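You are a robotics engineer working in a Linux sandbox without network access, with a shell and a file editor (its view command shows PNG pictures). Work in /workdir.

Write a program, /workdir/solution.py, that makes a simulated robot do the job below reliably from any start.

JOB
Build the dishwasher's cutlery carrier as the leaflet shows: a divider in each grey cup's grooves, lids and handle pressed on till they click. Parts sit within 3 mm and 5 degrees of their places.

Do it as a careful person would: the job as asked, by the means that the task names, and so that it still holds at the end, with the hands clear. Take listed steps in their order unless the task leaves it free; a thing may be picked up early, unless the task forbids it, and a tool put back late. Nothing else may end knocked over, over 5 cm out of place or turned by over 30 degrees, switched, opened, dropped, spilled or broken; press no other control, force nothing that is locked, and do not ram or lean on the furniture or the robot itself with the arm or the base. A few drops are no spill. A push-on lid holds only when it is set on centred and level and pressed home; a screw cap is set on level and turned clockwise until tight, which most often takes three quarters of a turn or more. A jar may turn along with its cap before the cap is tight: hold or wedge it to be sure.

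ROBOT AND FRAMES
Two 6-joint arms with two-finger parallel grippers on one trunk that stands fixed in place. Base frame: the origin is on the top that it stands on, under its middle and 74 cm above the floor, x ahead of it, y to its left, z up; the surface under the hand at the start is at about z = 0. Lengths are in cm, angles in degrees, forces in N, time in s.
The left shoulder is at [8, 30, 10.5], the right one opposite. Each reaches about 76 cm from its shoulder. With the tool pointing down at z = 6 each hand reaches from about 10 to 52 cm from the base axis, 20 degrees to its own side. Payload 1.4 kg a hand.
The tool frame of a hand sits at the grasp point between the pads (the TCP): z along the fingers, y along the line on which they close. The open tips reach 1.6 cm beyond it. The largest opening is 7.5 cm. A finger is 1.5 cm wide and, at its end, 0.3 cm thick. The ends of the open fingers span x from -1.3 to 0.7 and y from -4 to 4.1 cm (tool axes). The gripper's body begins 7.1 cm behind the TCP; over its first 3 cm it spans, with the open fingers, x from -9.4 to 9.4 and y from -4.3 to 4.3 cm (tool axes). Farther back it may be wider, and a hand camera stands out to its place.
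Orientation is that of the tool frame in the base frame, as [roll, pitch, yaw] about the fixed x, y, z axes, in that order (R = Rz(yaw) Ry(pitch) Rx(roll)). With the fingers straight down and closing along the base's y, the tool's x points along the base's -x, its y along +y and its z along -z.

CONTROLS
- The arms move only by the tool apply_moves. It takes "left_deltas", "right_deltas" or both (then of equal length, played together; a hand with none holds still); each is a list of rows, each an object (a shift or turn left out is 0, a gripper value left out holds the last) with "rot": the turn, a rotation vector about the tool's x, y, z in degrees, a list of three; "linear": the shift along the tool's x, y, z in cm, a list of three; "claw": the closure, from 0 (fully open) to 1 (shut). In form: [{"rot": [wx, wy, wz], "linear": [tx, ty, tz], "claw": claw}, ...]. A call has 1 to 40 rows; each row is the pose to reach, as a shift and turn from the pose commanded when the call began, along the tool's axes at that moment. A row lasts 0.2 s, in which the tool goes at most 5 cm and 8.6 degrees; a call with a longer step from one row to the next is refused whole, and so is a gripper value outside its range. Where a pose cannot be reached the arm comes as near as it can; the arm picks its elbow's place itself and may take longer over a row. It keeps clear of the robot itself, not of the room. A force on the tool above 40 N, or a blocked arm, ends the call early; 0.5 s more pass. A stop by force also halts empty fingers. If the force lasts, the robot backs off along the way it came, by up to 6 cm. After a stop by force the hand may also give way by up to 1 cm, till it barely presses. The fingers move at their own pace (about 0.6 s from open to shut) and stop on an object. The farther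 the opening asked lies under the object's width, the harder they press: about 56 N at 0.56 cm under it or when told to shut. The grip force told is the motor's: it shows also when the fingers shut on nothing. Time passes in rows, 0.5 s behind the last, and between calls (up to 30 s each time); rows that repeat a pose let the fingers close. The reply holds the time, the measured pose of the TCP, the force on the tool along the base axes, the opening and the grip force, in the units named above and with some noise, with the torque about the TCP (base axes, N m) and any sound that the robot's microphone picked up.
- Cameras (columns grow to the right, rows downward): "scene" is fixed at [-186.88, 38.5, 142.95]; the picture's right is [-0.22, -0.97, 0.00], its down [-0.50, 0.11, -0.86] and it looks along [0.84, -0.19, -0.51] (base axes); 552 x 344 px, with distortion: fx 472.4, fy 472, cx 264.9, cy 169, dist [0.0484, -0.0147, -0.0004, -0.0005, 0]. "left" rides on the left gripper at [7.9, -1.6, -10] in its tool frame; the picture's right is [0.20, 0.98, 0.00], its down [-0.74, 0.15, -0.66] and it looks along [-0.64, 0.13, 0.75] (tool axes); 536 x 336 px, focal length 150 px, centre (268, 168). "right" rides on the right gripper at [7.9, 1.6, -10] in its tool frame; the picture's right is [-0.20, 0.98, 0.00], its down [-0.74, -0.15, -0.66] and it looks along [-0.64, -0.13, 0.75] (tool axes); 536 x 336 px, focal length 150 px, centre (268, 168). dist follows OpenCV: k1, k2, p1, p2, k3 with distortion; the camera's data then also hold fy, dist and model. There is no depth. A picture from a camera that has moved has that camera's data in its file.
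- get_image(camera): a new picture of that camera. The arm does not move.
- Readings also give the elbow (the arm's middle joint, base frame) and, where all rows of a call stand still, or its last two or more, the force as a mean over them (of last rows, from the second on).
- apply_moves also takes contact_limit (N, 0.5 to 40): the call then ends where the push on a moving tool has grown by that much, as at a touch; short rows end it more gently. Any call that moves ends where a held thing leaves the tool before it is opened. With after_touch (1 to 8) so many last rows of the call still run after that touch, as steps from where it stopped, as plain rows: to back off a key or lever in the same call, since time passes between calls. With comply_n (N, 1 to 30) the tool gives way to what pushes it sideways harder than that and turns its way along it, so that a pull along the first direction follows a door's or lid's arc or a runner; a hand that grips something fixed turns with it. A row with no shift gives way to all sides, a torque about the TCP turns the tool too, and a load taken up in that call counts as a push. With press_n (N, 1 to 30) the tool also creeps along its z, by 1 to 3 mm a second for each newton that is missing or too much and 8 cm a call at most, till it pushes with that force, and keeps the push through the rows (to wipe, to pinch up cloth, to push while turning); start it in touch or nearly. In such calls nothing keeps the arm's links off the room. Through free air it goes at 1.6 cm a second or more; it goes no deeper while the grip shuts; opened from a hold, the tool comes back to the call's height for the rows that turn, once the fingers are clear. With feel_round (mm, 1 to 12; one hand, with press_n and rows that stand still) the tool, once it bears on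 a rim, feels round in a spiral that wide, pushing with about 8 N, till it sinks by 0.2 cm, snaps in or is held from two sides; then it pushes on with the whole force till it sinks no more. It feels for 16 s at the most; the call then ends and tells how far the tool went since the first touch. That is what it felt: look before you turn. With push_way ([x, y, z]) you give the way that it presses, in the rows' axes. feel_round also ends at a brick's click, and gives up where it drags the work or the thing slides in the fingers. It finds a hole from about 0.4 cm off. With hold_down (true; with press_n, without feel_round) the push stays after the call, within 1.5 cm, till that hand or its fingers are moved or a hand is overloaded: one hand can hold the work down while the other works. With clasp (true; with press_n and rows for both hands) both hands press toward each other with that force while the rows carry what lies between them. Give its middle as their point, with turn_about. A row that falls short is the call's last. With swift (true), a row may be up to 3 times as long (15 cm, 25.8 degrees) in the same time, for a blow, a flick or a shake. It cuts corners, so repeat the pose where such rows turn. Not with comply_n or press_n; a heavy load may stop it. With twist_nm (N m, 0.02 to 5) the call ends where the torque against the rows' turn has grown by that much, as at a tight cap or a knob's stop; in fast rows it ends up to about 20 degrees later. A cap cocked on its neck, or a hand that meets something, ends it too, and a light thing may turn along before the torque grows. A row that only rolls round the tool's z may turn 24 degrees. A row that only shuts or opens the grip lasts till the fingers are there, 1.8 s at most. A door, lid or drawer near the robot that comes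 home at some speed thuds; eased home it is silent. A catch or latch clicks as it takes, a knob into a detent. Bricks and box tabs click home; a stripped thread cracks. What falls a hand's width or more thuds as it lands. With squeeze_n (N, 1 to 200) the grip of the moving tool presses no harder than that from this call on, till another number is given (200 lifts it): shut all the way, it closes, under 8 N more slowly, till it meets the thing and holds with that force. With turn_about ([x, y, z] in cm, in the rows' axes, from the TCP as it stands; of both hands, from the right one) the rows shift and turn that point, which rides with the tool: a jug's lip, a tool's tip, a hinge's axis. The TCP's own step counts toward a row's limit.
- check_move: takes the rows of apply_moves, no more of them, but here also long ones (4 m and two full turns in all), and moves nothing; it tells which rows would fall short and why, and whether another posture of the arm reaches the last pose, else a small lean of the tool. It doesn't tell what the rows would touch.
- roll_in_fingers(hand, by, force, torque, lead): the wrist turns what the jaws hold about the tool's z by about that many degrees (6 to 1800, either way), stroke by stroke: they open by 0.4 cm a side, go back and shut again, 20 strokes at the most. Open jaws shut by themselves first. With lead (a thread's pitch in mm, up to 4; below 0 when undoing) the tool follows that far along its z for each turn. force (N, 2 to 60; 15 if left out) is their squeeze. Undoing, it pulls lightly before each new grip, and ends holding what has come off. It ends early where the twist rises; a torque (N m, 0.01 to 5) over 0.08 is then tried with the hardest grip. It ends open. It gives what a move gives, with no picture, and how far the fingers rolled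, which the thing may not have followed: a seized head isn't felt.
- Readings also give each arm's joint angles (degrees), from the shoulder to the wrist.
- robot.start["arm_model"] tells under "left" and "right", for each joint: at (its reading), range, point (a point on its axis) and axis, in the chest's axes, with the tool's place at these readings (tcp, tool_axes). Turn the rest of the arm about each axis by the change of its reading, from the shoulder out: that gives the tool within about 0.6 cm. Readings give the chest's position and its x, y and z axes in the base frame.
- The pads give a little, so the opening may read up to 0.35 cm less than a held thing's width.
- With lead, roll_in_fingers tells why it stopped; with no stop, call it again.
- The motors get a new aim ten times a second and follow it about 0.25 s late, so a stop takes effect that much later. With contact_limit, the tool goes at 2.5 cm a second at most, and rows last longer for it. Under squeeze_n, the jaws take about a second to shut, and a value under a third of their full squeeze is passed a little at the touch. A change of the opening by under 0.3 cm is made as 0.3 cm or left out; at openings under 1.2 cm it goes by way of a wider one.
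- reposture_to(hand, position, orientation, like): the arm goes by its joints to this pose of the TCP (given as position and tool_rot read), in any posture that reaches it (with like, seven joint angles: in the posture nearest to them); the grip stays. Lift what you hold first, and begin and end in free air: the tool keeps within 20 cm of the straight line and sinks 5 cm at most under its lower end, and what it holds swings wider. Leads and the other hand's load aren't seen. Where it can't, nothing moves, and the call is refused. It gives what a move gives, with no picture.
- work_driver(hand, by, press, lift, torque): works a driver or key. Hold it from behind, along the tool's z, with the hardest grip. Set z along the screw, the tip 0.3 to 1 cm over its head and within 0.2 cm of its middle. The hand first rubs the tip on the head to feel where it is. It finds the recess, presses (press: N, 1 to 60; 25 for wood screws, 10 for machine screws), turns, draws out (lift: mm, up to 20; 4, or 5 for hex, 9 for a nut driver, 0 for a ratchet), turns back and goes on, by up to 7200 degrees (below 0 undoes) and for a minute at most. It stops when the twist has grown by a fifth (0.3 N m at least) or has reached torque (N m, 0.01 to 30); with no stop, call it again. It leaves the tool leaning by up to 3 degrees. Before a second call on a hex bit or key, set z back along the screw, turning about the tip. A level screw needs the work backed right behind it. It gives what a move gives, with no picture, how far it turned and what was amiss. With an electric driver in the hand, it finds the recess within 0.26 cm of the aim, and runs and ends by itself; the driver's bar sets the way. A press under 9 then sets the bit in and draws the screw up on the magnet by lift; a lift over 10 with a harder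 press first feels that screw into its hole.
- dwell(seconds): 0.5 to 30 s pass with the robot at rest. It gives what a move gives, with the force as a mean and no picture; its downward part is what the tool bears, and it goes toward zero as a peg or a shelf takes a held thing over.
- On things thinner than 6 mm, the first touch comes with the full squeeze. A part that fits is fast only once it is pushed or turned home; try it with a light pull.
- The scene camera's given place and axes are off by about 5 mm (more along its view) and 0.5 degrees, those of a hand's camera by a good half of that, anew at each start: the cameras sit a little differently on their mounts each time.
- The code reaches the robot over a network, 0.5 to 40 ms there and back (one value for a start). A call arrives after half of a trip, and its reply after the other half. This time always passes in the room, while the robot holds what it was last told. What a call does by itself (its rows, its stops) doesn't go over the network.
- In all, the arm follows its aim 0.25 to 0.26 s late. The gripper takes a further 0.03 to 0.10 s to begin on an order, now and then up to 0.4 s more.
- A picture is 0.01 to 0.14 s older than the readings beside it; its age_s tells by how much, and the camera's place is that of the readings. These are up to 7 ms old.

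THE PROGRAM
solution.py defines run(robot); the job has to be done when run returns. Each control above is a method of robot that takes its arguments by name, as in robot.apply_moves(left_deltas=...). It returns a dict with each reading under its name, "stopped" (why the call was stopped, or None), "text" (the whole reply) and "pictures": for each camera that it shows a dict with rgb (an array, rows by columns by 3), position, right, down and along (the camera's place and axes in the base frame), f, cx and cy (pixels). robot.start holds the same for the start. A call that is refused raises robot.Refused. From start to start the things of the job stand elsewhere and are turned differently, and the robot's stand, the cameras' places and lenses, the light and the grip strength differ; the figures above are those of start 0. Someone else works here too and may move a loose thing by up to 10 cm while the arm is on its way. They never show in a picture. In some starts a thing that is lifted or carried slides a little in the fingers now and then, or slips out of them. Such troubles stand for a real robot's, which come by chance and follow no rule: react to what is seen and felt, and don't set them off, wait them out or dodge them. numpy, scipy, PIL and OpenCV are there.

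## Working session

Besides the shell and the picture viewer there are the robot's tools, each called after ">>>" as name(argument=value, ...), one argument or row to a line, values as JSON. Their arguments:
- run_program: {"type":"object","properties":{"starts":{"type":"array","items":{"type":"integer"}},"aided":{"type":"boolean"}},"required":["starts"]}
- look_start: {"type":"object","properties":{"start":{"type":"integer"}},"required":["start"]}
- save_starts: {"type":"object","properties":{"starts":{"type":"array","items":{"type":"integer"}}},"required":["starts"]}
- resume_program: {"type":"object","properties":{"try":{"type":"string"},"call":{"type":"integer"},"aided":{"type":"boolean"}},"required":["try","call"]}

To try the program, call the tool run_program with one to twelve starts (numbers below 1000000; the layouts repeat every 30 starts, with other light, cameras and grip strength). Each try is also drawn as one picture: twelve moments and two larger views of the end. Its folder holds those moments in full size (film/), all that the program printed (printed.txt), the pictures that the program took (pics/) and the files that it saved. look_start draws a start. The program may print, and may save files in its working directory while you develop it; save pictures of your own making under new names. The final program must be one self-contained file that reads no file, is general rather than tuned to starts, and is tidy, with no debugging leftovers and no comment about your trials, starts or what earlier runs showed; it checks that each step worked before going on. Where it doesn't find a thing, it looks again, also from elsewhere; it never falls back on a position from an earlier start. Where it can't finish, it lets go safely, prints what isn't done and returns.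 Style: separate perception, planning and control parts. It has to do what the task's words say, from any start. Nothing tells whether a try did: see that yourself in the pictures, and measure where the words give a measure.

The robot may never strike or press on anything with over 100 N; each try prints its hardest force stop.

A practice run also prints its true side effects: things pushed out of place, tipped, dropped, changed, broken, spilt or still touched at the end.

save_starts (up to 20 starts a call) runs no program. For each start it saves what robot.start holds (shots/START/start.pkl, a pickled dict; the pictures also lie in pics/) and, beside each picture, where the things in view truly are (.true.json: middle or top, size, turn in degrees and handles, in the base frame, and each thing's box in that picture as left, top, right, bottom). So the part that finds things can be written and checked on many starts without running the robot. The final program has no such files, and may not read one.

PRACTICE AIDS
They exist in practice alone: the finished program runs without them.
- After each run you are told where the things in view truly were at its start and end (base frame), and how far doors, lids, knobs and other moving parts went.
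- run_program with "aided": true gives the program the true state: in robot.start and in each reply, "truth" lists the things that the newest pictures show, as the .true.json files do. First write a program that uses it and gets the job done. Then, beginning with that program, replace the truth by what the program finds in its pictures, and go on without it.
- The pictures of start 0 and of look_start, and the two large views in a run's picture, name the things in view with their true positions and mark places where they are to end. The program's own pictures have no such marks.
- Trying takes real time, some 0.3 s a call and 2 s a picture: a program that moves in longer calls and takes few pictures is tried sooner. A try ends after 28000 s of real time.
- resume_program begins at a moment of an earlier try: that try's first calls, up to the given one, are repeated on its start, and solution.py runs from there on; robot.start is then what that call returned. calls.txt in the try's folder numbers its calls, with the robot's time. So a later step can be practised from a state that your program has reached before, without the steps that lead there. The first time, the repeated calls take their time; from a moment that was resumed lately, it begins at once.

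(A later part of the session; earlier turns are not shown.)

>>> run_program(
  starts=[0,5,14,23],
  aided=true,
)

```text
start 0: the program ran to its end; ended at 799 s after 381 calls; force stops 0; side effects: none; picture: runs/017_start0/film.png
truly, at the start (base frame, cm): carrier frame middle [20.3, -8.7, 1.8], turned -86.0 degrees; cutlery cup middle [7.6, 9.5, 5.0], turned -107.0 degrees; divider middle [26.8, -32.7, 5.7], turned 1.0 degrees; cutlery cup middle [35.9, 23.6, 5.0], turned 95.0 degrees; divider middle [34.6, -32.6, 5.7], turned 1.0 degrees; cutlery cup middle [17.6, 25.2, 5.0], turned 44.0 degrees; divider middle [42.4, -32.5, 5.7], turned 1.0 degrees; small-parts cup middle [38.3, 12.2, 5.0], turned 118.0 degrees; slotted lid middle [32.6, -23.2, 1.3], turned -93.0 degrees; slotted lid middle [38.0, -6.2, 1.3], turned -104.0 degrees; slotted lid middle [34.7, -15.1, 1.3], turned -92.0 degrees; mesh lid middle [35.9, 2.7, 1.3], turned -87.0 degrees; carrier handle middle [30.7, -42.8, 10.1], turned -4.0 degrees; divider stand middle [34.6, -32.6, 1.5], turned 1.0 degrees; hot handle middle [33.9, 34.0, 1.3], turned -70.0 degrees; dome nut middle [41.4, 39.0, 1.1], turned -90.0 degrees
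truly, at the end (base frame, cm): carrier frame middle [20.0, -10.1, 1.8], turned -86.0 degrees; cutlery cup middle [5.2, 13.7, 5.0], turned -106.0 degrees; divider middle [26.9, -32.7, 5.7], turned 1.0 degrees; cutlery cup middle [24.7, 13.9, 5.0], turned -33.0 degrees; divider middle [34.7, -32.6, 5.7], turned 1.0 degrees; cutlery cup middle [16.2, 24.0, 5.0], turned 40.0 degrees; divider middle [42.4, -32.4, 5.7], turned 0.0 degrees; small-parts cup middle [42.2, 16.5, 5.0], turned 127.0 degrees; slotted lid middle [32.6, -23.2, 1.3], turned -93.0 degrees; slotted lid middle [40.8, -3.6, 1.5], turned 119.0 degrees; slotted lid middle [34.7, -15.1, 1.3], turned -92.0 degrees; mesh lid middle [35.9, 1.6, 1.3], turned -81.0 degrees; carrier handle middle [22.0, 8.4, 2.8], turned 35.0 degrees; bell cover middle [24.9, 35.0, 1.4], turned -90.0 degrees; bell cover middle [24.9, 43.5, 1.4], turned -90.0 degrees; bonnet nut middle [17.4, 35.0, 0.8], turned -90.0 degrees
Not in place: green cup, mesh lid, slotted lid, slotted lid, slotted lid, divider, divider, divider, handle, grey cup, grey cup, grey cup
calls 381 sim 799.4 real 1351 cpu 259

start 5: the program ran to its end; ended at 641 s after 296 calls; force stops 0; side effects: cb cup1 is still touched; picture: runs/017_start5/film.png
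truly, at the start (base frame, cm): carrier frame middle [20.6, -10.0, 1.8], turned -94.0 degrees; cutlery cup middle [9.9, 11.0, 5.0], turned 83.0 degrees; divider middle [26.6, -33.5, 5.7], turned 0.0 degrees; cutlery cup middle [39.7, 24.3, 5.0], turned -107.0 degrees; divider middle [34.4, -33.5, 5.7], turned 0.0 degrees; cutlery cup middle [23.9, 23.8, 5.0], turned 171.0 degrees; divider middle [42.2, -33.7, 5.7], turned 0.0 degrees; small-parts cup middle [42.2, 12.4, 5.0], turned 66.0 degrees; slotted lid middle [41.3, -24.2, 1.3], turned -75.0 degrees; slotted lid middle [39.4, -5.9, 1.3], turned -102.0 degrees; slotted lid middle [36.8, -15.1, 1.3], turned -80.0 degrees; mesh lid middle [44.9, 2.8, 1.3], turned -90.0 degrees; carrier handle middle [33.3, -44.5, 10.1], turned -9.0 degrees; hot handle middle [38.9, 34.0, 1.3], turned -70.0 degrees; divider stand middle [34.4, -33.5, 1.5], turned 0.0 degrees; bell cover middle [29.9, 35.0, 1.4], turned -90.0 degrees
truly, at the end (base frame, cm): carrier frame middle [19.6, -18.5, 1.8], turned -95.0 degrees; cutlery cup middle [9.9, 11.0, 5.0], turned 83.0 degrees; divider middle [26.6, -34.1, 5.7], turned 3.0 degrees; cutlery cup middle [19.1, -2.2, 10.1], turned -90.0 degrees; divider middle [34.4, -34.2, 5.7], turned 3.0 degrees; cutlery cup middle [23.3, 23.8, 5.0], turned 167.0 degrees; divider middle [42.2, -33.9, 5.7], turned 3.0 degrees; small-parts cup middle [41.1, -8.2, 5.0], turned -14.0 degrees; slotted lid middle [41.3, -24.2, 1.3], turned -75.0 degrees; slotted lid middle [36.8, -15.1, 1.3], turned -78.0 degrees; mesh lid middle [47.4, -14.3, 1.3], turned -58.0 degrees; carrier handle middle [37.0, -13.5, 3.6], turned -153.0 degrees; bonnet nut middle [22.4, 35.0, 0.8], turned -90.0 degrees; bell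 cover middle [29.9, 35.0, 1.4], turned -90.0 degrees; bonnet nut middle [22.4, 43.5, 0.8], turned -90.0 degrees; bell cover middle [29.9, 43.5, 1.4], turned -90.0 degrees
.py", line 1891, in confirm
    fits = [item for arm in arms for item in arm.look(*parts).items()]
                                             ~~~~~~~~^^^^^^^^
  File "/workdir/dev/prog.py", line 1794, in look
    return self.world.track(self.hand, self.picture(), wanted)
           ~~~~~~~~~~~~~~~~^^^^^^^^^^^^^^^^^^^^^^^^^^^^^^^^^^^
  File "/workdir/dev/harness.py", line 61, in track
    f=fits[p]; txt+=f" {pname(p)}:{f.score:.2f}/{f.size:.0f}/{f.share:.2f}{'' if f.good() else ' BAD'}{' SHIFTED' if getattr(f,'shifted',0) else ''}"
      ~~~~^^^
KeyError: <prog.Part object at 0x7f4637d12f90>

calls 296 sim 641.3 real 1156 cpu 225

start 14: the program ran to its end; ended at 715 s after 347 calls; force stops 0; side effects: none; picture: runs/017_start14/film.png
truly, at the start (base frame, cm): carrier frame middle [22.9, -12.8, 1.8], turned 62.0 degrees; cutlery cup middle [27.7, 15.8, 5.0], turned 173.0 degrees; divider middle [28.5, -34.7, 5.7], turned 2.0 degrees; cutlery cup middle [40.7, 22.4, 5.0], turned -87.0 degrees; divider middle [36.3, -34.4, 5.7], turned 2.0 degrees; cutlery cup middle [15.4, 20.5, 5.0], turned -166.0 degrees; divider middle [44.1, -34.1, 5.7], turned 2.0 degrees; small-parts cup middle [42.4, 12.6, 5.0], turned 110.0 degrees; slotted lid middle [41.6, -24.4, 1.3], turned -82.0 degrees; slotted lid middle [43.2, -6.2, 1.3], turned -86.0 degrees; slotted lid middle [42.5, -15.6, 1.3], turned -85.0 degrees; mesh lid middle [41.1, 1.6, 1.3], turned -89.0 degrees; carrier handle middle [33.3, -45.1, 10.1], turned 3.0 degrees; bell cover middle [29.9, 35.0, 1.4], turned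 -90.0 degrees; divider stand middle [36.3, -34.4, 1.5], turned 2.0 degrees; hot handle middle [38.9, 34.0, 1.3], turned -70.0 degrees
truly, at the end (base frame, cm): carrier frame middle [24.6, -11.9, 1.8], turned 58.0 degrees; cutlery cup middle [28.2, 16.1, 5.0], turned 169.0 degrees; divider middle [28.4, -34.7, 5.7], turned 2.0 degrees; cutlery cup middle [29.6, -4.0, 5.4], turned -123.0 degrees; divider middle [36.3, -34.4, 5.7], turned 2.0 degrees; cutlery cup middle [15.4, 20.6, 5.0], turned -165.0 degrees; divider middle [44.0, -34.1, 5.7], turned 2.0 degrees; small-parts cup middle [42.6, 12.6, 5.0], turned 110.0 degrees; slotted lid middle [41.6, -24.4, 1.3], turned -82.0 degrees; slotted lid middle [40.9, -6.0, 1.3], turned -90.0 degrees; slotted lid middle [42.6, 12.6, 10.8], turned 110.0 degrees; mesh lid middle [40.0, -0.2, 1.3], turned -90.0 degrees; carrier handle middle [29.6, -0.3, 1.6], turned -14.0 degrees; bell cover middle [29.9, 43.5, 1.4], turned -90.0 degrees; hot handle middle [38.9, 34.0, 1.3], turned -70.0 degrees; handle stand middle [33.3, -45.1, 1.7], turned 3.0 degrees
Not in place: green cup, mesh lid, slotted lid, slotted lid, slotted lid, divider, divider, divider, handle, grey cup, grey cup
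calls 347 sim 715.1 real 1248 cpu 231

start 23: the program ran to its end; ended at 897 s after 396 calls; force stops 0; side effects: none; picture: runs/017_start23/film.png
truly, at the start (base frame, cm): carrier frame middle [21.7, -2.2, 1.8], turned -69.0 degrees; cutlery cup middle [15.6, 21.7, 5.0], turned -89.0 degrees; divider middle [21.5, -22.7, 5.7], turned -2.0 degrees; cutlery cup middle [48.7, 30.8, 5.0], turned 17.0 degrees; divider middle [29.3, -23.0, 5.7], turned -2.0 degrees; cutlery cup middle [22.9, 35.9, 5.0], turned -11.0 degrees; divider middle [37.1, -23.3, 5.7], turned -2.0 degrees; small-parts cup middle [38.0, 23.4, 5.0], turned -93.0 degrees; slotted lid middle [41.7, -14.3, 1.3], turned -93.0 degrees; slotted lid middle [38.1, 2.7, 1.3], turned -82.0 degrees; slotted lid middle [41.0, -5.8, 1.3], turned -98.0 degrees; mesh lid middle [42.4, 13.3, 1.3], turned -91.0 degrees; carrier handle middle [35.6, -33.7, 10.1], turned 5.0 degrees; divider stand middle [29.3, -23.0, 1.5], turned -2.0 degrees; handle stand middle [35.6, -33.7, 1.7], turned 5.0 degrees; hot handle middle [38.9, 44.0, 1.3], turned -70.0 degrees
truly, at the end (base frame, cm): carrier frame middle [21.6, -2.3, 1.8], turned -69.0 degrees; cutlery cup middle [15.6, 21.7, 5.0], turned -89.0 degrees; divider middle [21.5, -22.7, 5.7], turned -2.0 degrees; cutlery cup middle [33.8, 15.2, 5.0], turned 171.0 degrees; divider middle [29.3, -23.0, 5.7], turned -2.0 degrees; cutlery cup middle [22.4, 36.3, 5.0], turned -14.0 degrees; divider middle [39.0, 7.0, 1.7], turned -10.0 degrees; small-parts cup middle [41.0, 22.0, 5.0], turned -100.0 degrees; slotted lid middle [41.7, -14.2, 1.3], turned -92.0 degrees; slotted lid middle [37.8, 2.5, 1.3], turned -83.0 degrees; carrier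 handle middle [35.4, -33.5, 10.1], turned 5.0 degrees; filter housing middle [25.4, -52.0, 6.0], turned -90.0 degrees; bonnet nut middle [22.4, 45.0, 0.8], turned -90.0 degrees; bell cover middle [29.9, 45.0, 1.4], turned -90.0 degrees; filter housing middle [15.4, -52.0, 6.0], turned -90.0 degrees; filter housing middle [35.4, -52.0, 6.0], turned -90.0 degrees
Not in place: green cup, mesh lid, slotted lid, slotted lid, slotted lid, divider, divider, divider, handle, grey cup, grey cup, grey cup
calls 396 sim 896.6 real 1571 cpu 323
```

```bash
cd /workdir/runs; cat > ../dev/dr.sh <<'E'
grep -vE "^   #|^  pic|level|width|lowered" /workdir/runs/$1/trace.txt | awk '!/find .* 16 pics/ || NR>9' | cut -c1-${2:-170} | sed -E 's/, ?/ /g; s/ +/ /g; s/'"'"'//g'
E
for s in 0 23; do echo == $s; bash ../dev/dr.sh 017_start$s; done
```

```text
== 0
TIP OUT divider [26. 17.42 5.21] 0.64
SETBACK the divider slipped out of the fingers
 find divider2 True 3 pics [0.26 0.24 0.20 0.71 0.23 0.15 0.28 0.21 0.25 -0.30 -0.30] [24.07 18.42] -161 err [ 0.2 -0.09] 5s
 TRUTH found divider ([25.3 14.3 0.2] 90) model [25.5 14.21 0.59] 90
[128.5 #56] divider left cost 7.82 [-0. -1.25 1.2 ] None
SETBACK missed the divider
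 find divider2 True 3 pics [0.15 0.34 0.14 0.70 0.16 0.10 0.70 0.06 0.07 -0.30 -0.30] [27.42 9.89] 10 err [ 0.01 -0.13] 5s
 TRUTH found divider ([26.6 14.4 0.2] 90) model [26.61 14.27 0.72] 89
[170.2 #74] divider left cost 8.11 [-0. -1.25 1.2 ] None
[187.2 #82] hand over divider right 0.75 False [0. 0. 8.2] [24.33 5.65 20.47]
[212.5 #94] divider right cost 0.48 [ 0.1 -0.01 8.07] [-1 1]
RECOVERED divider
 TRUTH end divider ([42.4 -32.4 5.7] 180) model [ 42.84 -32.29 5.54] 0
TIP OUT slotted lid [41.64 -6. 11.59] 0.12
SETBACK the slotted lid slipped out of the fingers
 find slotted_lid1 True 3 pics [0.60 0.19 0.22 0.54 0.59 0.57 0.21 0.57 0.21 0.28] [40.96 -3.24] 119 err [ 0.36 -0.24] 5s
 TRUTH found slotted lid ([40.6 -3.0 1.5] 5) model [40.96 -3.24 1.3 ] 0
UPRIGHT
TIP OUT handle [30.49 17.75 10.51] 0.53
SETBACK the handle slipped out of the fingers
 find handle0 True 3 pics [0.02 0.00 0.05 0.31 0.34 0.07 0.25 0.08 0.10 0.08 0.01] [35.99 5.51] -107 err [ 0.32 -0.25] 7s
 TRUTH found handle ([27.2 8.4 3.8] 90) model [27.52 8.15 3.64] 90
[334.8 #146] handle right cost 5.13 [ 9.15 0.26 17.3 ] None
[346.4 #155] hand over handle left 12.20 False [ 0. 0. 16.5] [46.35 -3.47 19.16]
 SLIP handle0 [1.59 0.23 0.04 0.99 0.04 0.03]
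[370.7 #168] hand over handle right 16.60 True [13.75 0.3 11.95] [44.62 10.39 27.37]
[395.8 #180] hand over handle left 12.36 False [ 0. 0. 16.5] [ 44.63 -13.12 45.27]
[416.4 #192] hand over handle right 16.60 True [ 9.26 0.15 17.3 ] [ 34.93 -16.49 14.93]
SETBACK missed the handle
[446.6 #205] hand over handle right 16.67 True [-13.75 0.26 11.85] [34.38 -1.07 17.73]
[466.7 #217] hand over handle left 12.44 False [ 0. 0. 16.5] [24.61 -3.39 12.75]
 SLIP grey_cup0 [ -0.15 -3.2 0. 0.01 0.03 -21.14]
TIP OUT grey cup [21.78 10.16 7.63] 0.46
SETBACK the grey cup slipped out of the fingers
 find grey_cup0 True 3 pics [0.11 0.11 0.33 0.33 0.37 0.37 0.33 0.08 -0.05] [21.12 9.44] 61 err [-0.16 -0.15] 7s
 TRUTH found grey cup ([25.5 11.1 6.2] 63) model [25.34 10.95 6.37] 64
[542.4 #253] grey cup right cost 6.83 [-0.65 4.35 9. ] None
SETBACK missed the grey cup
 find grey_cup0 True 3 pics [0.13 0.13 0.10 0.20 0.36 0.37 0.10 0.11 0.17 0.01] [20.07 7.89] 74 err [-0.03 0.01] 7s
 TRUTH found grey cup ([24.9 8.9 5.2] 79) model [24.87 8.91 5.35] 79
[588.3 #274] grey cup right cost 7.50 [-0.65 4.35 9.5 ] None
SETBACK missed the grey cup
 find grey_cup0 True 3 pics [0.13 0.07 0.08 0.42 0.42 0.12 0.15 0.11 0.43 0.05] [29.54 9.69] 62 err [ 0.02 -0.05] 7s
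 TRUTH found grey cup ([24.7 8.8 5.6] 78) model [24.72 8.75 5.77] 101
[626.2 #294] grey cup left cost 8.82 [-0.65 4.35 9. ] None
 SLIP grey_cup0 [-0.17 0.37 -0.13 1.95 4.62 -7.96]
SETBACK out of the left arms reach
 find grey_cup0 False 3 pics [0.19 0.20 0.09 0.14 0.20 0.24 0.19 0.18 0.17 0.01] [19.5 0.43] 96 err - 6s
 find grey_cup0 True 6 pics [0.18 0.08 0.07 0.39 0.39 0.09 0.08 0.09 0.16 -0.00] [25.73 22.01] 42 err [-0.2 0.02] 13s
 TRUTH found grey cup ([29.3 18.3 4.5] 90) model [29.1 18.32 4.66] 89
[687.7 #322] grey cup left cost 5.92 [0. 3.3 5. ] None
[713.6 #330] hand over grey cup right 1.32 False [ 2.75 -2. 8.9 ] [41.79 -5.35 20.55]
[740.4 #343] grey cup right cost 1.01 [ 2.75 -2.18 8.91] [-1 1]
[753.7 #351] attempt failed
[763.8 #358] attempt failed
[773.6 #365] attempt failed
[783.5 #372] attempt failed
SETBACK the grey cup does not go in
[786.5 #374] grey cup right cost 3.59 [ 2.77 -2.24 8.97] [24. 14.]
RECOVERED grey cup
 TRUTH end grey cup ([24.7 13.9 5.0] 0) model [24.65 14.01 5. ] 0
== 23
TIP OUT grey cup [34.66 14. 5.75] 0.36
SETBACK the grey cup slipped out of the fingers
 find grey_cup0 True 3 pics [0.46 0.24 0.29 0.14 0.20 0.32 0.10 0.22 0.12] [33.79 14.24] 170 err [-0.01 0.14] 7s
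 TRUTH found grey cup ([33.8 14.1 5.0] 0) model [33.79 14.24 5. ] 0
UPRIGHT
TIP OUT divider [41.02 10.63 5.13] 0.59
SETBACK the divider slipped out of the fingers
 find divider2 True 3 pics [0.11 0.11 0.08 0.42 0.44 0.43 0.42 0.09 0.36 -0.04 -0.02] [39.79 10.46] -7 err [-0.03 0.04] 4s
 TRUTH found divider ([39.3 6.3 1.9] 67) model [39.27 6.34 2.29] 69
[184.8 #77] divider right cost 12.73 [0. 0.15 3.26] None
NO WAY
TIP OUT slotted lid [34.26 3.12 7.51] 0.46
SETBACK the slotted lid slipped out of the fingers
 find slotted_lid2 True 3 pics [0.00 0.39 0.37 0.51 0.50 0.22 0.25 0.06] [34.29 1.18] 137 err [-0.1 0.19] 5s
 TRUTH found slotted lid ([34.0 0.6 2.9] 25) model [33.9 0.79 3.07] 25
[257.2 #110] slotted lid right cost 7.11 [0. 0. 2.8] None
[269.9 #118] hand over slotted lid left 16.61 True [-0. -0.3 0.8] [26.03 1.53 21.77]
[293.0 #130] hand over slotted lid right 12.15 False [0. 0. 2.8] [33.5 6.83 25.9 ]
SETBACK the slotted lid slipped out of the fingers
 find slotted_lid2 False 3 pics [0.00 0.19 0.08 0.24 0.20 0.18 0.21 0.23 0.23 0.13] [38.04 23.31] 87 err - 5s
 find slotted_lid2 False 6 pics [0.00 0.00 0.07 0.19 0.18 0.08 0.03 0.04 0.04 0.19] [38.02 23.37] 87 err - 8s
 find slotted_lid2 False 14 pics [0.00 0.00] [ 55.74 -15.27] 173 err - 1s
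 find slotted_lid2 False 22 pics [0.00 0.00 0.08] [ 55.17 -13.52] 84 err - 2s
 find slotted_lid2 True 6 pics [0.00 0.06 0.08 0.07 0.09 0.06 0.08 0.07 0.24] [37.8 23.85] 96 err [ 2.02 12.66] 9s
 TRUTH found slotted lid ([35.9 11.2 15.3] 123) model [37.92 23.86 9.99] 5
[421.8 #183] slotted lid left cost 11.58 [0. 0. 2.8] None
SETBACK missed the slotted lid
 find slotted_lid2 False 3 pics [0.07 0.12 0.16 0.11 0.15 0.12 0.10 0.10] [38.27 22.8 ] 82 err - 4s
 find slotted_lid2 False 6 pics [0.10 0.12 0.08 0.09 0.12 0.11 0.08 0.12 0.11] [38.14 22.63] 81 err - 9s
 find slotted_lid2 False 14 pics [] [38.14 22.63] 81 err - 1s
 find slotted_lid2 False 22 pics [0.04 0.06] [52.65 8.42] 13 err - 2s
 find slotted_lid2 False 6 pics [0.11 0.07 0.07 0.08 0.14 0.14 0.11 0.07 0.08 0.13] [38.75 22.81] 82 err - 8s
 find slotted_lid2 False 22 pics [0.07 0.04] [ 25.03 -49.52] 14 err - 2s
SETBACK cannot find the slotted lid
 find slotted_lid2 False 3 pics [0.03 0.05 0.00 0.15 0.07 0.11 0.00 0.08] [39.03 22.59] 82 err - 4s
 find slotted_lid2 False 6 pics [0.07 0.08 0.10 0.08 0.10 0.07 0.06 0.12 0.17] [39. 22.52] 81 err - 8s
 find slotted_lid2 False 14 pics [0.17 0.10] [29.94 32.26] 149 err - 2s
 find slotted_lid2 False 22 pics [0.17 0.10] [26.62 29.59] 59 err - 3s
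 find slotted_lid2 False 6 pics [0.07 0.06 0.14 0.10 0.07 0.10 0.08 0.13 0.13] [39.01 22.51] 81 err - 9s
 find slotted_lid2 False 22 pics [0.16 0.09] [26.38 29.63] 65 err - 2s
SETBACK cannot find the slotted lid
 find slotted_lid2 False 3 pics [0.22 0.10 0.31 0.19 0.27 0.29 0.31 0.30 0.21] [39.02 22.5 ] 81 err - 5s
 find slotted_lid2 False 6 pics [0.22 0.14 0.18 0.30 0.30 0.31 0.31 0.02 0.08 0.21] [39.01 22.55] 80 err - 9s
 find slotted_lid2 True 14 pics [0.27 0.10] [28.78 29.8 ] 151 err [ 0.08 -0.1 ] 2s
 TRUTH found slotted lid ([28.7 29.9 1.3] 180) model [28.78 29.8 1.3 ] 0
UPRIGHT
TIP OUT handle [34.8 13.11 7.06] 0.19
SETBACK the handle slipped out of the fingers
 find handle0 True 3 pics [0.00 0.00 0.00 0.38 0.36 0.26 0.33 0.11 0.35 0.09 0.08] [38.08 5.75] -2 err [0.15 0.18] 7s
 TRUTH found handle ([37.7 -3.3 2.9] 88) model [37.85 -3.12 2.63] 89
[811.3 #352] handle left cost 5.69 [-13.75 0.26 11.85] None
[832.5 #360] hand over handle right 1.28 False [ 0. 0. 16.5] [39.16 5.04 36.63]
[857.1 #374] handle right cost 0.81 [-0. -0.02 16.81] [-1 1]
RECOVERED handle
 TRUTH end handle ([35.4 -33.5 10.1] 0) model [ 35.89 -32.99 9.93] 0
```

```bash
cd /workdir/runs; for s in 5 14; do echo == $s; bash ../dev/dr.sh 017_start$s 140 | grep -v '^ File\|^ *[~^]' | head -48; done; grep -A22 "293.0 #130" 017_start23/trace.txt | cut -c1-190
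```

```text
== 5
TIP OUT slotted lid [29.18 10.68 11.35] 0.56
SETBACK the slotted lid slipped out of the fingers
 find slotted_lid0 True 3 pics [0.61 0.14 0.21 0.48 0.52 0.53 0.17 0.17 0.52 0.21] [28.25 6.43] 116 err [-1.2
 TRUTH found slotted lid ([29.5 6.5 1.3] 0) model [28.25 6.43 1.3 ] 0
UPRIGHT
TIP OUT handle [35.59 2.21 6.8 ] 0.59
SETBACK the handle slipped out of the fingers
 find handle0 True 3 pics [0.00 0.00 0.01 0.42 0.44 0.23 0.39 0.19 0.16 0.02 0.06] [41.94 -1.28] -70 err [-
 TRUTH found handle ([37.4 -4.0 7.2] 131) model [35.88 -4. 7.77] 132
[175.4 #76] handle right cost 5.10 [13.75 0.28 11.9 ] None
[194.6 #84] hand over handle left 12.74 False [ 0. 0. 16.5] [46.24 -5.86 39.75]
SETBACK missed the handle
[220.7 #97] hand over handle left 12.42 False [ 0. 0. 16.5] [50.74 -1.02 41.51]
[239.6 #110] hand over handle right 16.61 True [-13.75 -0.3 12.05] [41.56 7.66 23.96]
[272.5 #123] hand over handle left 12.35 False [ 0. 0. 16.5] [48.95 -4.24 36.63]
[293.6 #135] hand over handle right 16.60 True [-9.26 -0.15 17.3 ] [ 37.06 -12.93 19.29]
[313.6 #148] hand over handle left 12.44 False [ 0. 0. 16.5] [38.25 5.95 17.22]
TIP OUT grey cup [34.47 -8.27 7.04] 0.16
SETBACK the grey cup slipped out of the fingers
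 find grey_cup1 True 3 pics [0.13 0.18 0.16 0.48 0.31 0.50 0.53 0.48 0.54 0.00] [35.24 -1.76] 122 err [-1.17 -
 TRUTH found grey cup ([34.4 3.0 4.2] 73) model [33.23 2.58 4.38] 73
[405.2 #185] grey cup left cost 4.71 [-2.75 -2. 8.9 ] [1 1]
[431.8 #202] attempt failed
[444.9 #211] attempt failed
 SLIP grey_cup1 [ 0.1 1.92 1.13 14.84 -0.39 0.02]
[459.1 #220] attempt failed
SETBACK the frame is not where it was
[467.9 #226] grey cup left cost 0.37 [-2.8 -1.79 8.03] [ 22. -10.]
SETBACK the grey cup is not where it was
 find grey_cup1 True 3 pics [0.16 0.20 0.17 0.22 0.37 0.16 0.10 0.11 0.32] [ 32.49 -26.82] -155 err [-1.17 -0.06]
 TRUTH found grey cup ([31.6 -22.2 5.0] 90) model [ 30.43 -22.26 5.01] 91
[516.3 #243] grey cup left cost 9.03 [0. 4.35 9.4 ] [18. -4.]
SETBACK missed the grey cup
 find grey_cup1 False 3 pics [0.17 0.13 0.14 0.30 0.11 0.24 0.11 0.26 0.09] [ 34.45 -47.39] -135 err - 7s
 find grey_cup1 True 6 pics [0.18 0.14 0.12 0.39 0.30 0.13 0.34 0.15 0.39] [ 29.55 -19.86] 26 err [-0.96 -0.15] 1
 TRUTH found grey cup ([32.7 -24.2 4.5] 90) model [ 31.74 -24.35 4.54] 90
[596.5 #272] grey cup left cost 5.19 [0. 3.19 4.77] None
[609.9 #282] hand over grey cup right 1.16 False [0. 4.35 8.9 ] [36.18 11.33 26.58]
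[637.2 #294] grey cup right cost 0.57 [0.17 4.36 8.74] [-1 1]
Traceback (most recent call last):
== 14
TIP OUT handle [9.78 1.59 6.76] 0.59
SETBACK the handle slipped out of the fingers
 find handle0 True 3 pics [0.00 0.00 0.41 0.41 0.26 0.25 0.36 0.00 0.11 0.15] [3.86 5.56] 59 err [0.53 0.13] 7
 TRUTH found handle ([10.9 0.8 1.1] 90) model [11.43 0.93 1.79] 90
[128.1 #55] handle right cost 5.65 [ 8.9 0.28 17.3 ] None
[147.3 #63] hand over handle left 12.42 False [ 0. 0. 16.5] [ 27.11 -11.41 22.15]
[176.8 #75] hand over handle right 16.61 True [-8.9 0.28 17.3 ] [ 44.27 -16.23 25.43]
[196.3 #87] hand over handle left 12.17 False [ 0. 0. 16.5] [ 24.92 -14.28 11.2 ]
[215.5 #99] hand over handle right 16.60 True [ 9.23 0.19 17.3 ] [38.75 -5.43 16.66]
[235.2 #111] hand over handle left 12.31 False [ 0. 0. 16.5] [45.31 5.63 22.58]
[256.9 #123] hand over handle right 16.61 True [-9.05 -0.3 17.3 ] [ 39.48 -15.84 21.64]
TIP OUT grey cup [16. -5.87 6.65] 0.63
SETBACK the grey cup slipped out of the fingers
 find grey_cup1 True 3 pics [0.23 0.12 0.14 0.45 0.15 0.12 0.52 0.24 0.20 0.09] [14.23 -3.04] 167 err [ 0.45 -
 TRUTH found grey cup ([15.1 1.8 4.0] 89) model [15.55 1.78 4.13] 89
[327.5 #159] grey cup right cost 8.96 [0.65 4.35 9. ] None
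SETBACK missed the grey cup
 find grey_cup1 True 3 pics [0.14 0.10 0.12 0.41 0.24 0.12 0.15 0.15 0.13 0.13] [15.97 -3.56] -14 err [ 0.53 -
 TRUTH found grey cup ([16.8 1.3 4.0] 89) model [17.33 1.26 4.13] 90
[386.2 #180] grey cup right cost 8.90 [-0.65 -4.35 9. ] None
SETBACK missed the grey cup
 find grey_cup1 False 3 pics [0.11 0.10 0.08 0.15 0.12 0.13 0.18 0.09 0.18 0.11] [28.38 -3.7 ] 63 err - 7s
 find grey_cup1 True 6 pics [0.11 0.09 0.11 0.35 0.44 0.42 0.27 0.26 0.23 0.08] [17.23 -4.34] 170 err [ 0.44 -
 TRUTH found grey cup ([17.7 0.6 5.4] 90) model [18.14 0.58 5.44] 90
[449.3 #209] grey cup left cost 7.12 [0. 3.23 1.69] None
[476.0 #217] hand over grey cup right 2.55 False [ 0. -4.35 9.4 ] [38.98 8.43 27.1 ]
[501.2 #230] grey cup right cost 1.09 [ 0.15 -4.35 9.44] [-1 1]
RECOVERED grey cup
 TRUTH end grey cup ([27.8 -3.8 5.4] 0) model [28.35 -3.74 5.37] 0
TIP OUT divider [14.1 1.3 6.16] 0.52
SETBACK the divider slipped out of the fingers
 find divider1 True 3 pics [0.10 0.12 0.62 0.63 0.63 0.63 0.14 0.16 0.10 0.12] [22.03 -3.89] -103 err [0.54 0.
 TRUTH found divider ([17.4 -3.0 1.6] 109) model [17.94 -2.95 1.61] 71
[551.8 #261] divider right cost 12.24 [0. 0.26 3.15] None
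[567.5 #269] hand over divider left 18.51 True [-0.72 0. 1.38] [38.26 -9.43 27.35]
[593.9 #282] hand over divider right 0.93 False [0. 0. 8.2] [32.55 12.99 31.39]
[616.0 #294] divider right cost 0.54 [0.06 0.01 8.02] [-1 1]
RECOVERED divider
 TRUTH end divider ([36.3 -34.4 5.7] 180) model [ 36.96 -34.21 5.74] 0
TIP OUT slotted lid [16. -0.43 11.53] 0.30
SETBACK the slotted lid slipped out of the fingers
 find slotted_lid1 True 3 pics [0.22 0.07 0.00 0.52 0.52 0.52 0.53 0.52 0.18 0.32] [17.03 -1.25] 167 err [ 0.5
 TRUTH found slotted lid ([17.3 -1.4 2.5] 38) model [17.82 -1.46 2.52] 39
[681.0 #326] slotted lid left cost 12.08 [0. 0. 2.8] None
[693.8 #336] slotted lid left cost 1.32 [-0.06 -0.01 2.94] [1 1]
RECOVERED slotted lid
 TRUTH end slotted lid ([42.6 12.6 10.8] 0) model [42.87 12.77 10.75] 0
[293.0 #130] hand over slotted lid right 12.15 False [0.  0.  2.8] [33.5   6.83 25.9 ]
   #131 t=296.5 l rows=7 {} [32.9   5.88 26.45] F [ 0.8 -1.2  0. ] w 5.38 
SETBACK the slotted lid slipped out of the fingers
   #133 t=303.4 l rows=28 {} [44.65  6.45 18.15] F [-3.4  1.4 -2.9] w 5.38 
  pic54 #134 t=303.4 l jump 0.18 0.41  others 0.54 0.58 0.53 0.77 0.49 0.69
   #136 t=308.5 l rows=17 {} [27.07 12.86 16.83] F [ 0.3 -0.9  1.3] w 5.38 
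  pic56 #137 t=308.5 l jump 0.15 0.18  others 0.69 0.60 0.73 0.51 0.00 0.71
   #139 t=313.8 l rows=18 {} [33.99 -0.29 16.58] F [-1.2  1.7 -0.6] w 5.38 
  pic58 #140 t=313.8 l jump 0.18 0.41  others 0.63 0.72 0.56 0.71 0.30!mesh_lid0/61/0.9 0.48
  find slotted_lid2 False 3 pics ['0.00', '0.19', '0.08', '0.24', '0.20', '0.18', '0.21', '0.23', '0.23', '0.13'] [38.04 23.31] 87 err - 5s
   #142 t=325.7 l rows=27 {} [35.89 10.66 16.12] F [-1.2 -0.1 -0.9] w 5.38 
  pic60 #143 t=325.7 l jump 0.03 0.26  others 0.58 0.52 0.54 0.78 0.21 0.60
   #145 t=332.8 l rows=27 {} [25.97 -1.41 17.59] F [-0.2  1.3 -0.4] w 5.36 
  pic62 #146 t=332.8 l jump 0.22 0.12  others 0.54 0.65 0.63 0.50 0.73 0.60
   #148 t=337.2 l rows=14 {} [40.56  0.86 16.78] F [-1.7  0.  -1.3] w 5.36 
  pic64 #149 t=337.2 l jump 0.10 0.29  others 0.61 0.64 0.51 0.69 0.69 0.66
  find slotted_lid2 False 6 pics ['0.00', '0.00', '0.07', '0.19', '0.18', '0.08', '0.03', '0.04', '0.04', '0.19'] [38.02 23.37] 87 err - 8s
   #150 t=350.4 l rows=18 {} [23.96 47.26 28.73] F [ 1.2 -0.2  1.3] w 5.36 
  pic65 #151 t=350.4 l jump 0.17 0.26  others 0.59 0.62 0.79 0.00 0.00 0.00
   #152 t=353.0 l rows=9 {} [30.08 33.92 28.27] F [0.2 1.4 1. ] w 5.36 
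  pic66 #153 t=353.0 l jump 0.16 0.27  others 0.55 0.63 0.60 0.62 0.63 0.00
   #154 t=355.8 l rows=9 {} [26.87 17.29 28.2 ] F [ 0.4  0.9 -1.5] w 5.36 
  pic67 #155 t=355.8 l jump 0.08 0.14  others 0.61 0.53 0.38 0.68 0.68 0.79
```

```bash
cd /workdir/runs; grep -A11 "327.5 #159" 017_start14/trace.txt | cut -c1-170;  grep -A11 "386.2 #180" 017_start14/trace.txt | cut -c1-170 | tail -8; grep -h -B1 "missed the" 017_start{0,5}/trace.txt >/dev/null; grep -h "width" 017_start{0,5}/trace.txt | tr '\n' ' '; grep -A12 "194.6 #84" 017_start5/trace.txt | cut -c1-170
```

```text
[327.5 #159] grey cup right cost 8.96 [0.65 4.35 9.  ] None
   #160 t=341.8 r rows=16 {} [20.24  3.27 11.2 ] F [ 0.7 -1.2 -0.7] w 2.55 
  pic61 #161 t=341.8 r jump 0.14 0.32  grey_cup1:0.86/255/0.79 e=[ 0.53 -0.09  0.1 ] 0.5 tilt 89.4/89 others 0.80 0.84 0.72 0.74 0.39
   #162 t=343.5 r rows=5 {} [20.4   3.16 10.2 ] F [-1.8  2.8  8.2] w 2.55 
  pic62 #163 t=343.5 r jump 0.16 0.28  grey_cup1:0.79/262/0.78 e=[ 0.54 -0.1   0.09] 0.3 tilt 89.5/90 others 0.79 0.82 0.73 0.48 0.64
   #164 t=345.5 r rows=6 {} [20.39  3.14  9.99] F [-4.4  3.  18.8] w 2.55 
   #165 t=347.3 r rows=6 {} [20.46  3.14  9.9 ] F [-7.2  1.8 22.9] w 2.55 
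   #166 t=349.2 r rows=7 {} [20.52  3.1   9.88] F [-7.7  3.2 23.7] w 2.55 
   #167 t=350.8 r rows=1 {'squeeze_n': 40} [21.36  2.85  9.77] F [-6.8  1.5 20.2] w 0.00 
[350.8 #167] width 0.00
   #168 t=351.9 r rows=2 {} [22.12  2.6  10.03] F [-5.4  2.4 23. ] w 2.48 
   #169 t=354.2 r rows=9 {} [21.97  2.42 13.06] F [ 0.1 -1.6 -0.1] w 2.52 
  pic70 #184 t=392.1 r jump 0.13 0.20  grey_cup1:0.80/294/0.76 e=[ 0.59 -0.   -0.03] 0.9 tilt 89.3/89 others 0.76 0.70 0.73 0.71 0.38
   #185 t=394.2 r rows=6 {} [22.23  2.88  9.93] F [-4.3  2.6 19.2] w 2.52 
   #186 t=395.9 r rows=6 {} [22.24  2.85  9.86] F [-5.7  1.7 25.2] w 2.52 
   #187 t=397.9 r rows=7 {} [22.29  2.85  9.86] F [-7.6  1.4 24.6] w 2.52 
   #188 t=399.4 r rows=1 {'squeeze_n': 40} [25.37  1.75  6.41] F [ 0.7 -0.4  5.7] w 0.00 
[399.4 #188] width 0.00
   #189 t=400.6 r rows=2 {} [25.13  2.29  6.34] F [0.1 0.  5.1] w 2.48 
   #190 t=402.5 r rows=7 {} [25.12  2.18  9.3 ] F [ 0.1 -0.1 -0.2] w 2.52 
[101.3 #42] width 0.22 [148.2 #63] width 0.00 [185.5 #80] width 5.01 [205.9 #90] width 0.22 [243.5 #112] width 1.12 [284.0 #131] width 2.32 [344.7 #153] width 0.73 [363.9 #164] width 2.32 [385.5 #176] width 0.64 [410.5 #188] width 2.30 [435.9 #202] width 0.00 [460.2 #213] width 0.64 [479.5 #225] width 2.32 [504.0 #239] width 0.22 [553.6 #261] width 0.00 [600.3 #282] width 0.00 [647.3 #302] width 0.00 [711.8 #328] width 5.74 [732.4 #339] width 0.45 [103.0 #42] width 1.13 [148.1 #63] width 2.30 [192.8 #82] width 0.64 [211.9 #94] width 0.00 [233.1 #106] width 2.30 [259.5 #119] width 0.64 [285.9 #131] width 2.32 [307.5 #144] width 0.74 [330.1 #156] width 2.32 [356.9 #170] width 0.23 [415.4 #191] width 0.23 [528.6 #250] width 0.00 [608.2 #280] width 5.73 [629.0 #290] width 0.23 [194.6 #84] hand over handle left 12.74 False [ 0.   0.  16.5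] [46.24 -5.86 39.75]
   #85 t=199.3 r rows=14 {} [33.58 -3.2  28.16] F [-0.6  0.1 -2.1] w 0.62 
  pic37 #86 t=199.3 r jump 0.13 0.25  handle0:0.56/192/0.32 BAD e=[-1.8  -1.59  1.26] 0.5 tilt 94.3/99 others 0.80 0.72 0.76 0.29!slotted_lid0/218/1.0 0.83
   #87 t=204.2 l rows=17 {} [33.63  8.8  38.25] F [-0.7  0.2  1.1] w 4.99 
  pic38 #88 t=204.2 l jump 0.21 0.85  handle0:0.59/209/0.67 e=[-0.56 -0.53  0.1 ] 1.4 tilt 99.6/99 others 0.77 0.00 0.00 0.00 0.00
   #89 t=206.1 l rows=6 {} [36.3   9.49 36.79] F [-2.  -0.3  1.6] w 4.99 
  pic39 #90 t=206.1 l jump 0.27 0.93  handle0:0.66/257/0.65 e=[-0.76 -0.38  0.14] 2.3 tilt 99.5/99 others 0.94 0.00 0.00 0.00 0.00
   #91 t=207.9 l rows=6 {} [39.15  7.75 36.52] F [-3.7  4.  -0.8] w 4.99 
   #92 t=208.8 l rows=2 {} [39.31  7.6  36.4 ] F [-3.   4.5 -0.6] w 4.99 
   #93 t=209.8 l rows=2 {} [39.4   7.54 36.33] F [-5.   4.8  0.9] w 4.99 
   #94 t=211.9 l rows=1 {'squeeze_n': 40} [39.9   7.81 36.04] F [-2.   5.5  0. ] w 0.00 
[211.9 #94] width 0.00
   #95 t=213.2 l rows=2 {} [39.41  7.41 36.27] F [-2.8  3.3  0. ] w 5.04 
```

```bash
cd /workdir/runs; grep -A11 "416.4 #192" 017_start0/trace.txt | cut -c1-150; cd ../dev; python3 view.py 017_start5 "[37,38,39]" 3 1 "(50,0,490,260)" o
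```

```text
[416.4 #192] hand over handle right 16.60 True [ 9.26  0.15 17.3 ] [ 34.93 -16.49  14.93]
   #193 t=422.1 l rows=16 {} [35.16 -4.14 25.79] F [-2.2  1.3  0.3] w 2.30 
  pic77 #194 t=422.1 l jump 0.11 0.16  handle0:0.44/78/0.22 BAD e=[ 1.1   0.05 -0.44] 1.5 tilt 44.9/45 others 0.72 0.70 0.26!grey_cup0/293/0.9 0.85 0.
   #195 t=428.5 r rows=27 {} [23.89 -8.45 31.57] F [ 1.  -0.9  0.8] w 2.83 
  pic78 #196 t=428.5 r jump 0.03 0.16  handle0:0.66/455/0.78 e=[ 0.44  0.04 -0.25] 0.5 tilt 45.1/45 others 0.69 0.71 0.32 0.87 0.52
   #197 t=430.4 r rows=4 {} [24.52 -8.03 31.16] F [-1.  -2.   0.7] w 2.86 
  pic79 #198 t=430.4 r jump 0.06 0.18  handle0:0.68/437/0.82 e=[ 0.41  0.   -0.21] -0.1 tilt 44.5/45 others 0.72 0.72 0.39 0.87 0.62
   #199 t=432.5 r rows=6 {} [26.81 -6.9  29.24] F [-4.1 -6.1  2.9] w 2.86 
   #200 t=433.4 r rows=2 {} [26.92 -6.36 28.87] F [-5.8 -7.9  2.5] w 2.86 
   #201 t=434.4 r rows=2 {} [27.02 -6.16 28.8 ] F [-4.6 -7.6  1.3] w 2.86 
   #202 t=435.9 r rows=1 {'squeeze_n': 40} [27.24 -5.55 29.46] F [-4.3 -3.5  4.1] w 0.00 
[435.9 #202] width 0.00
```

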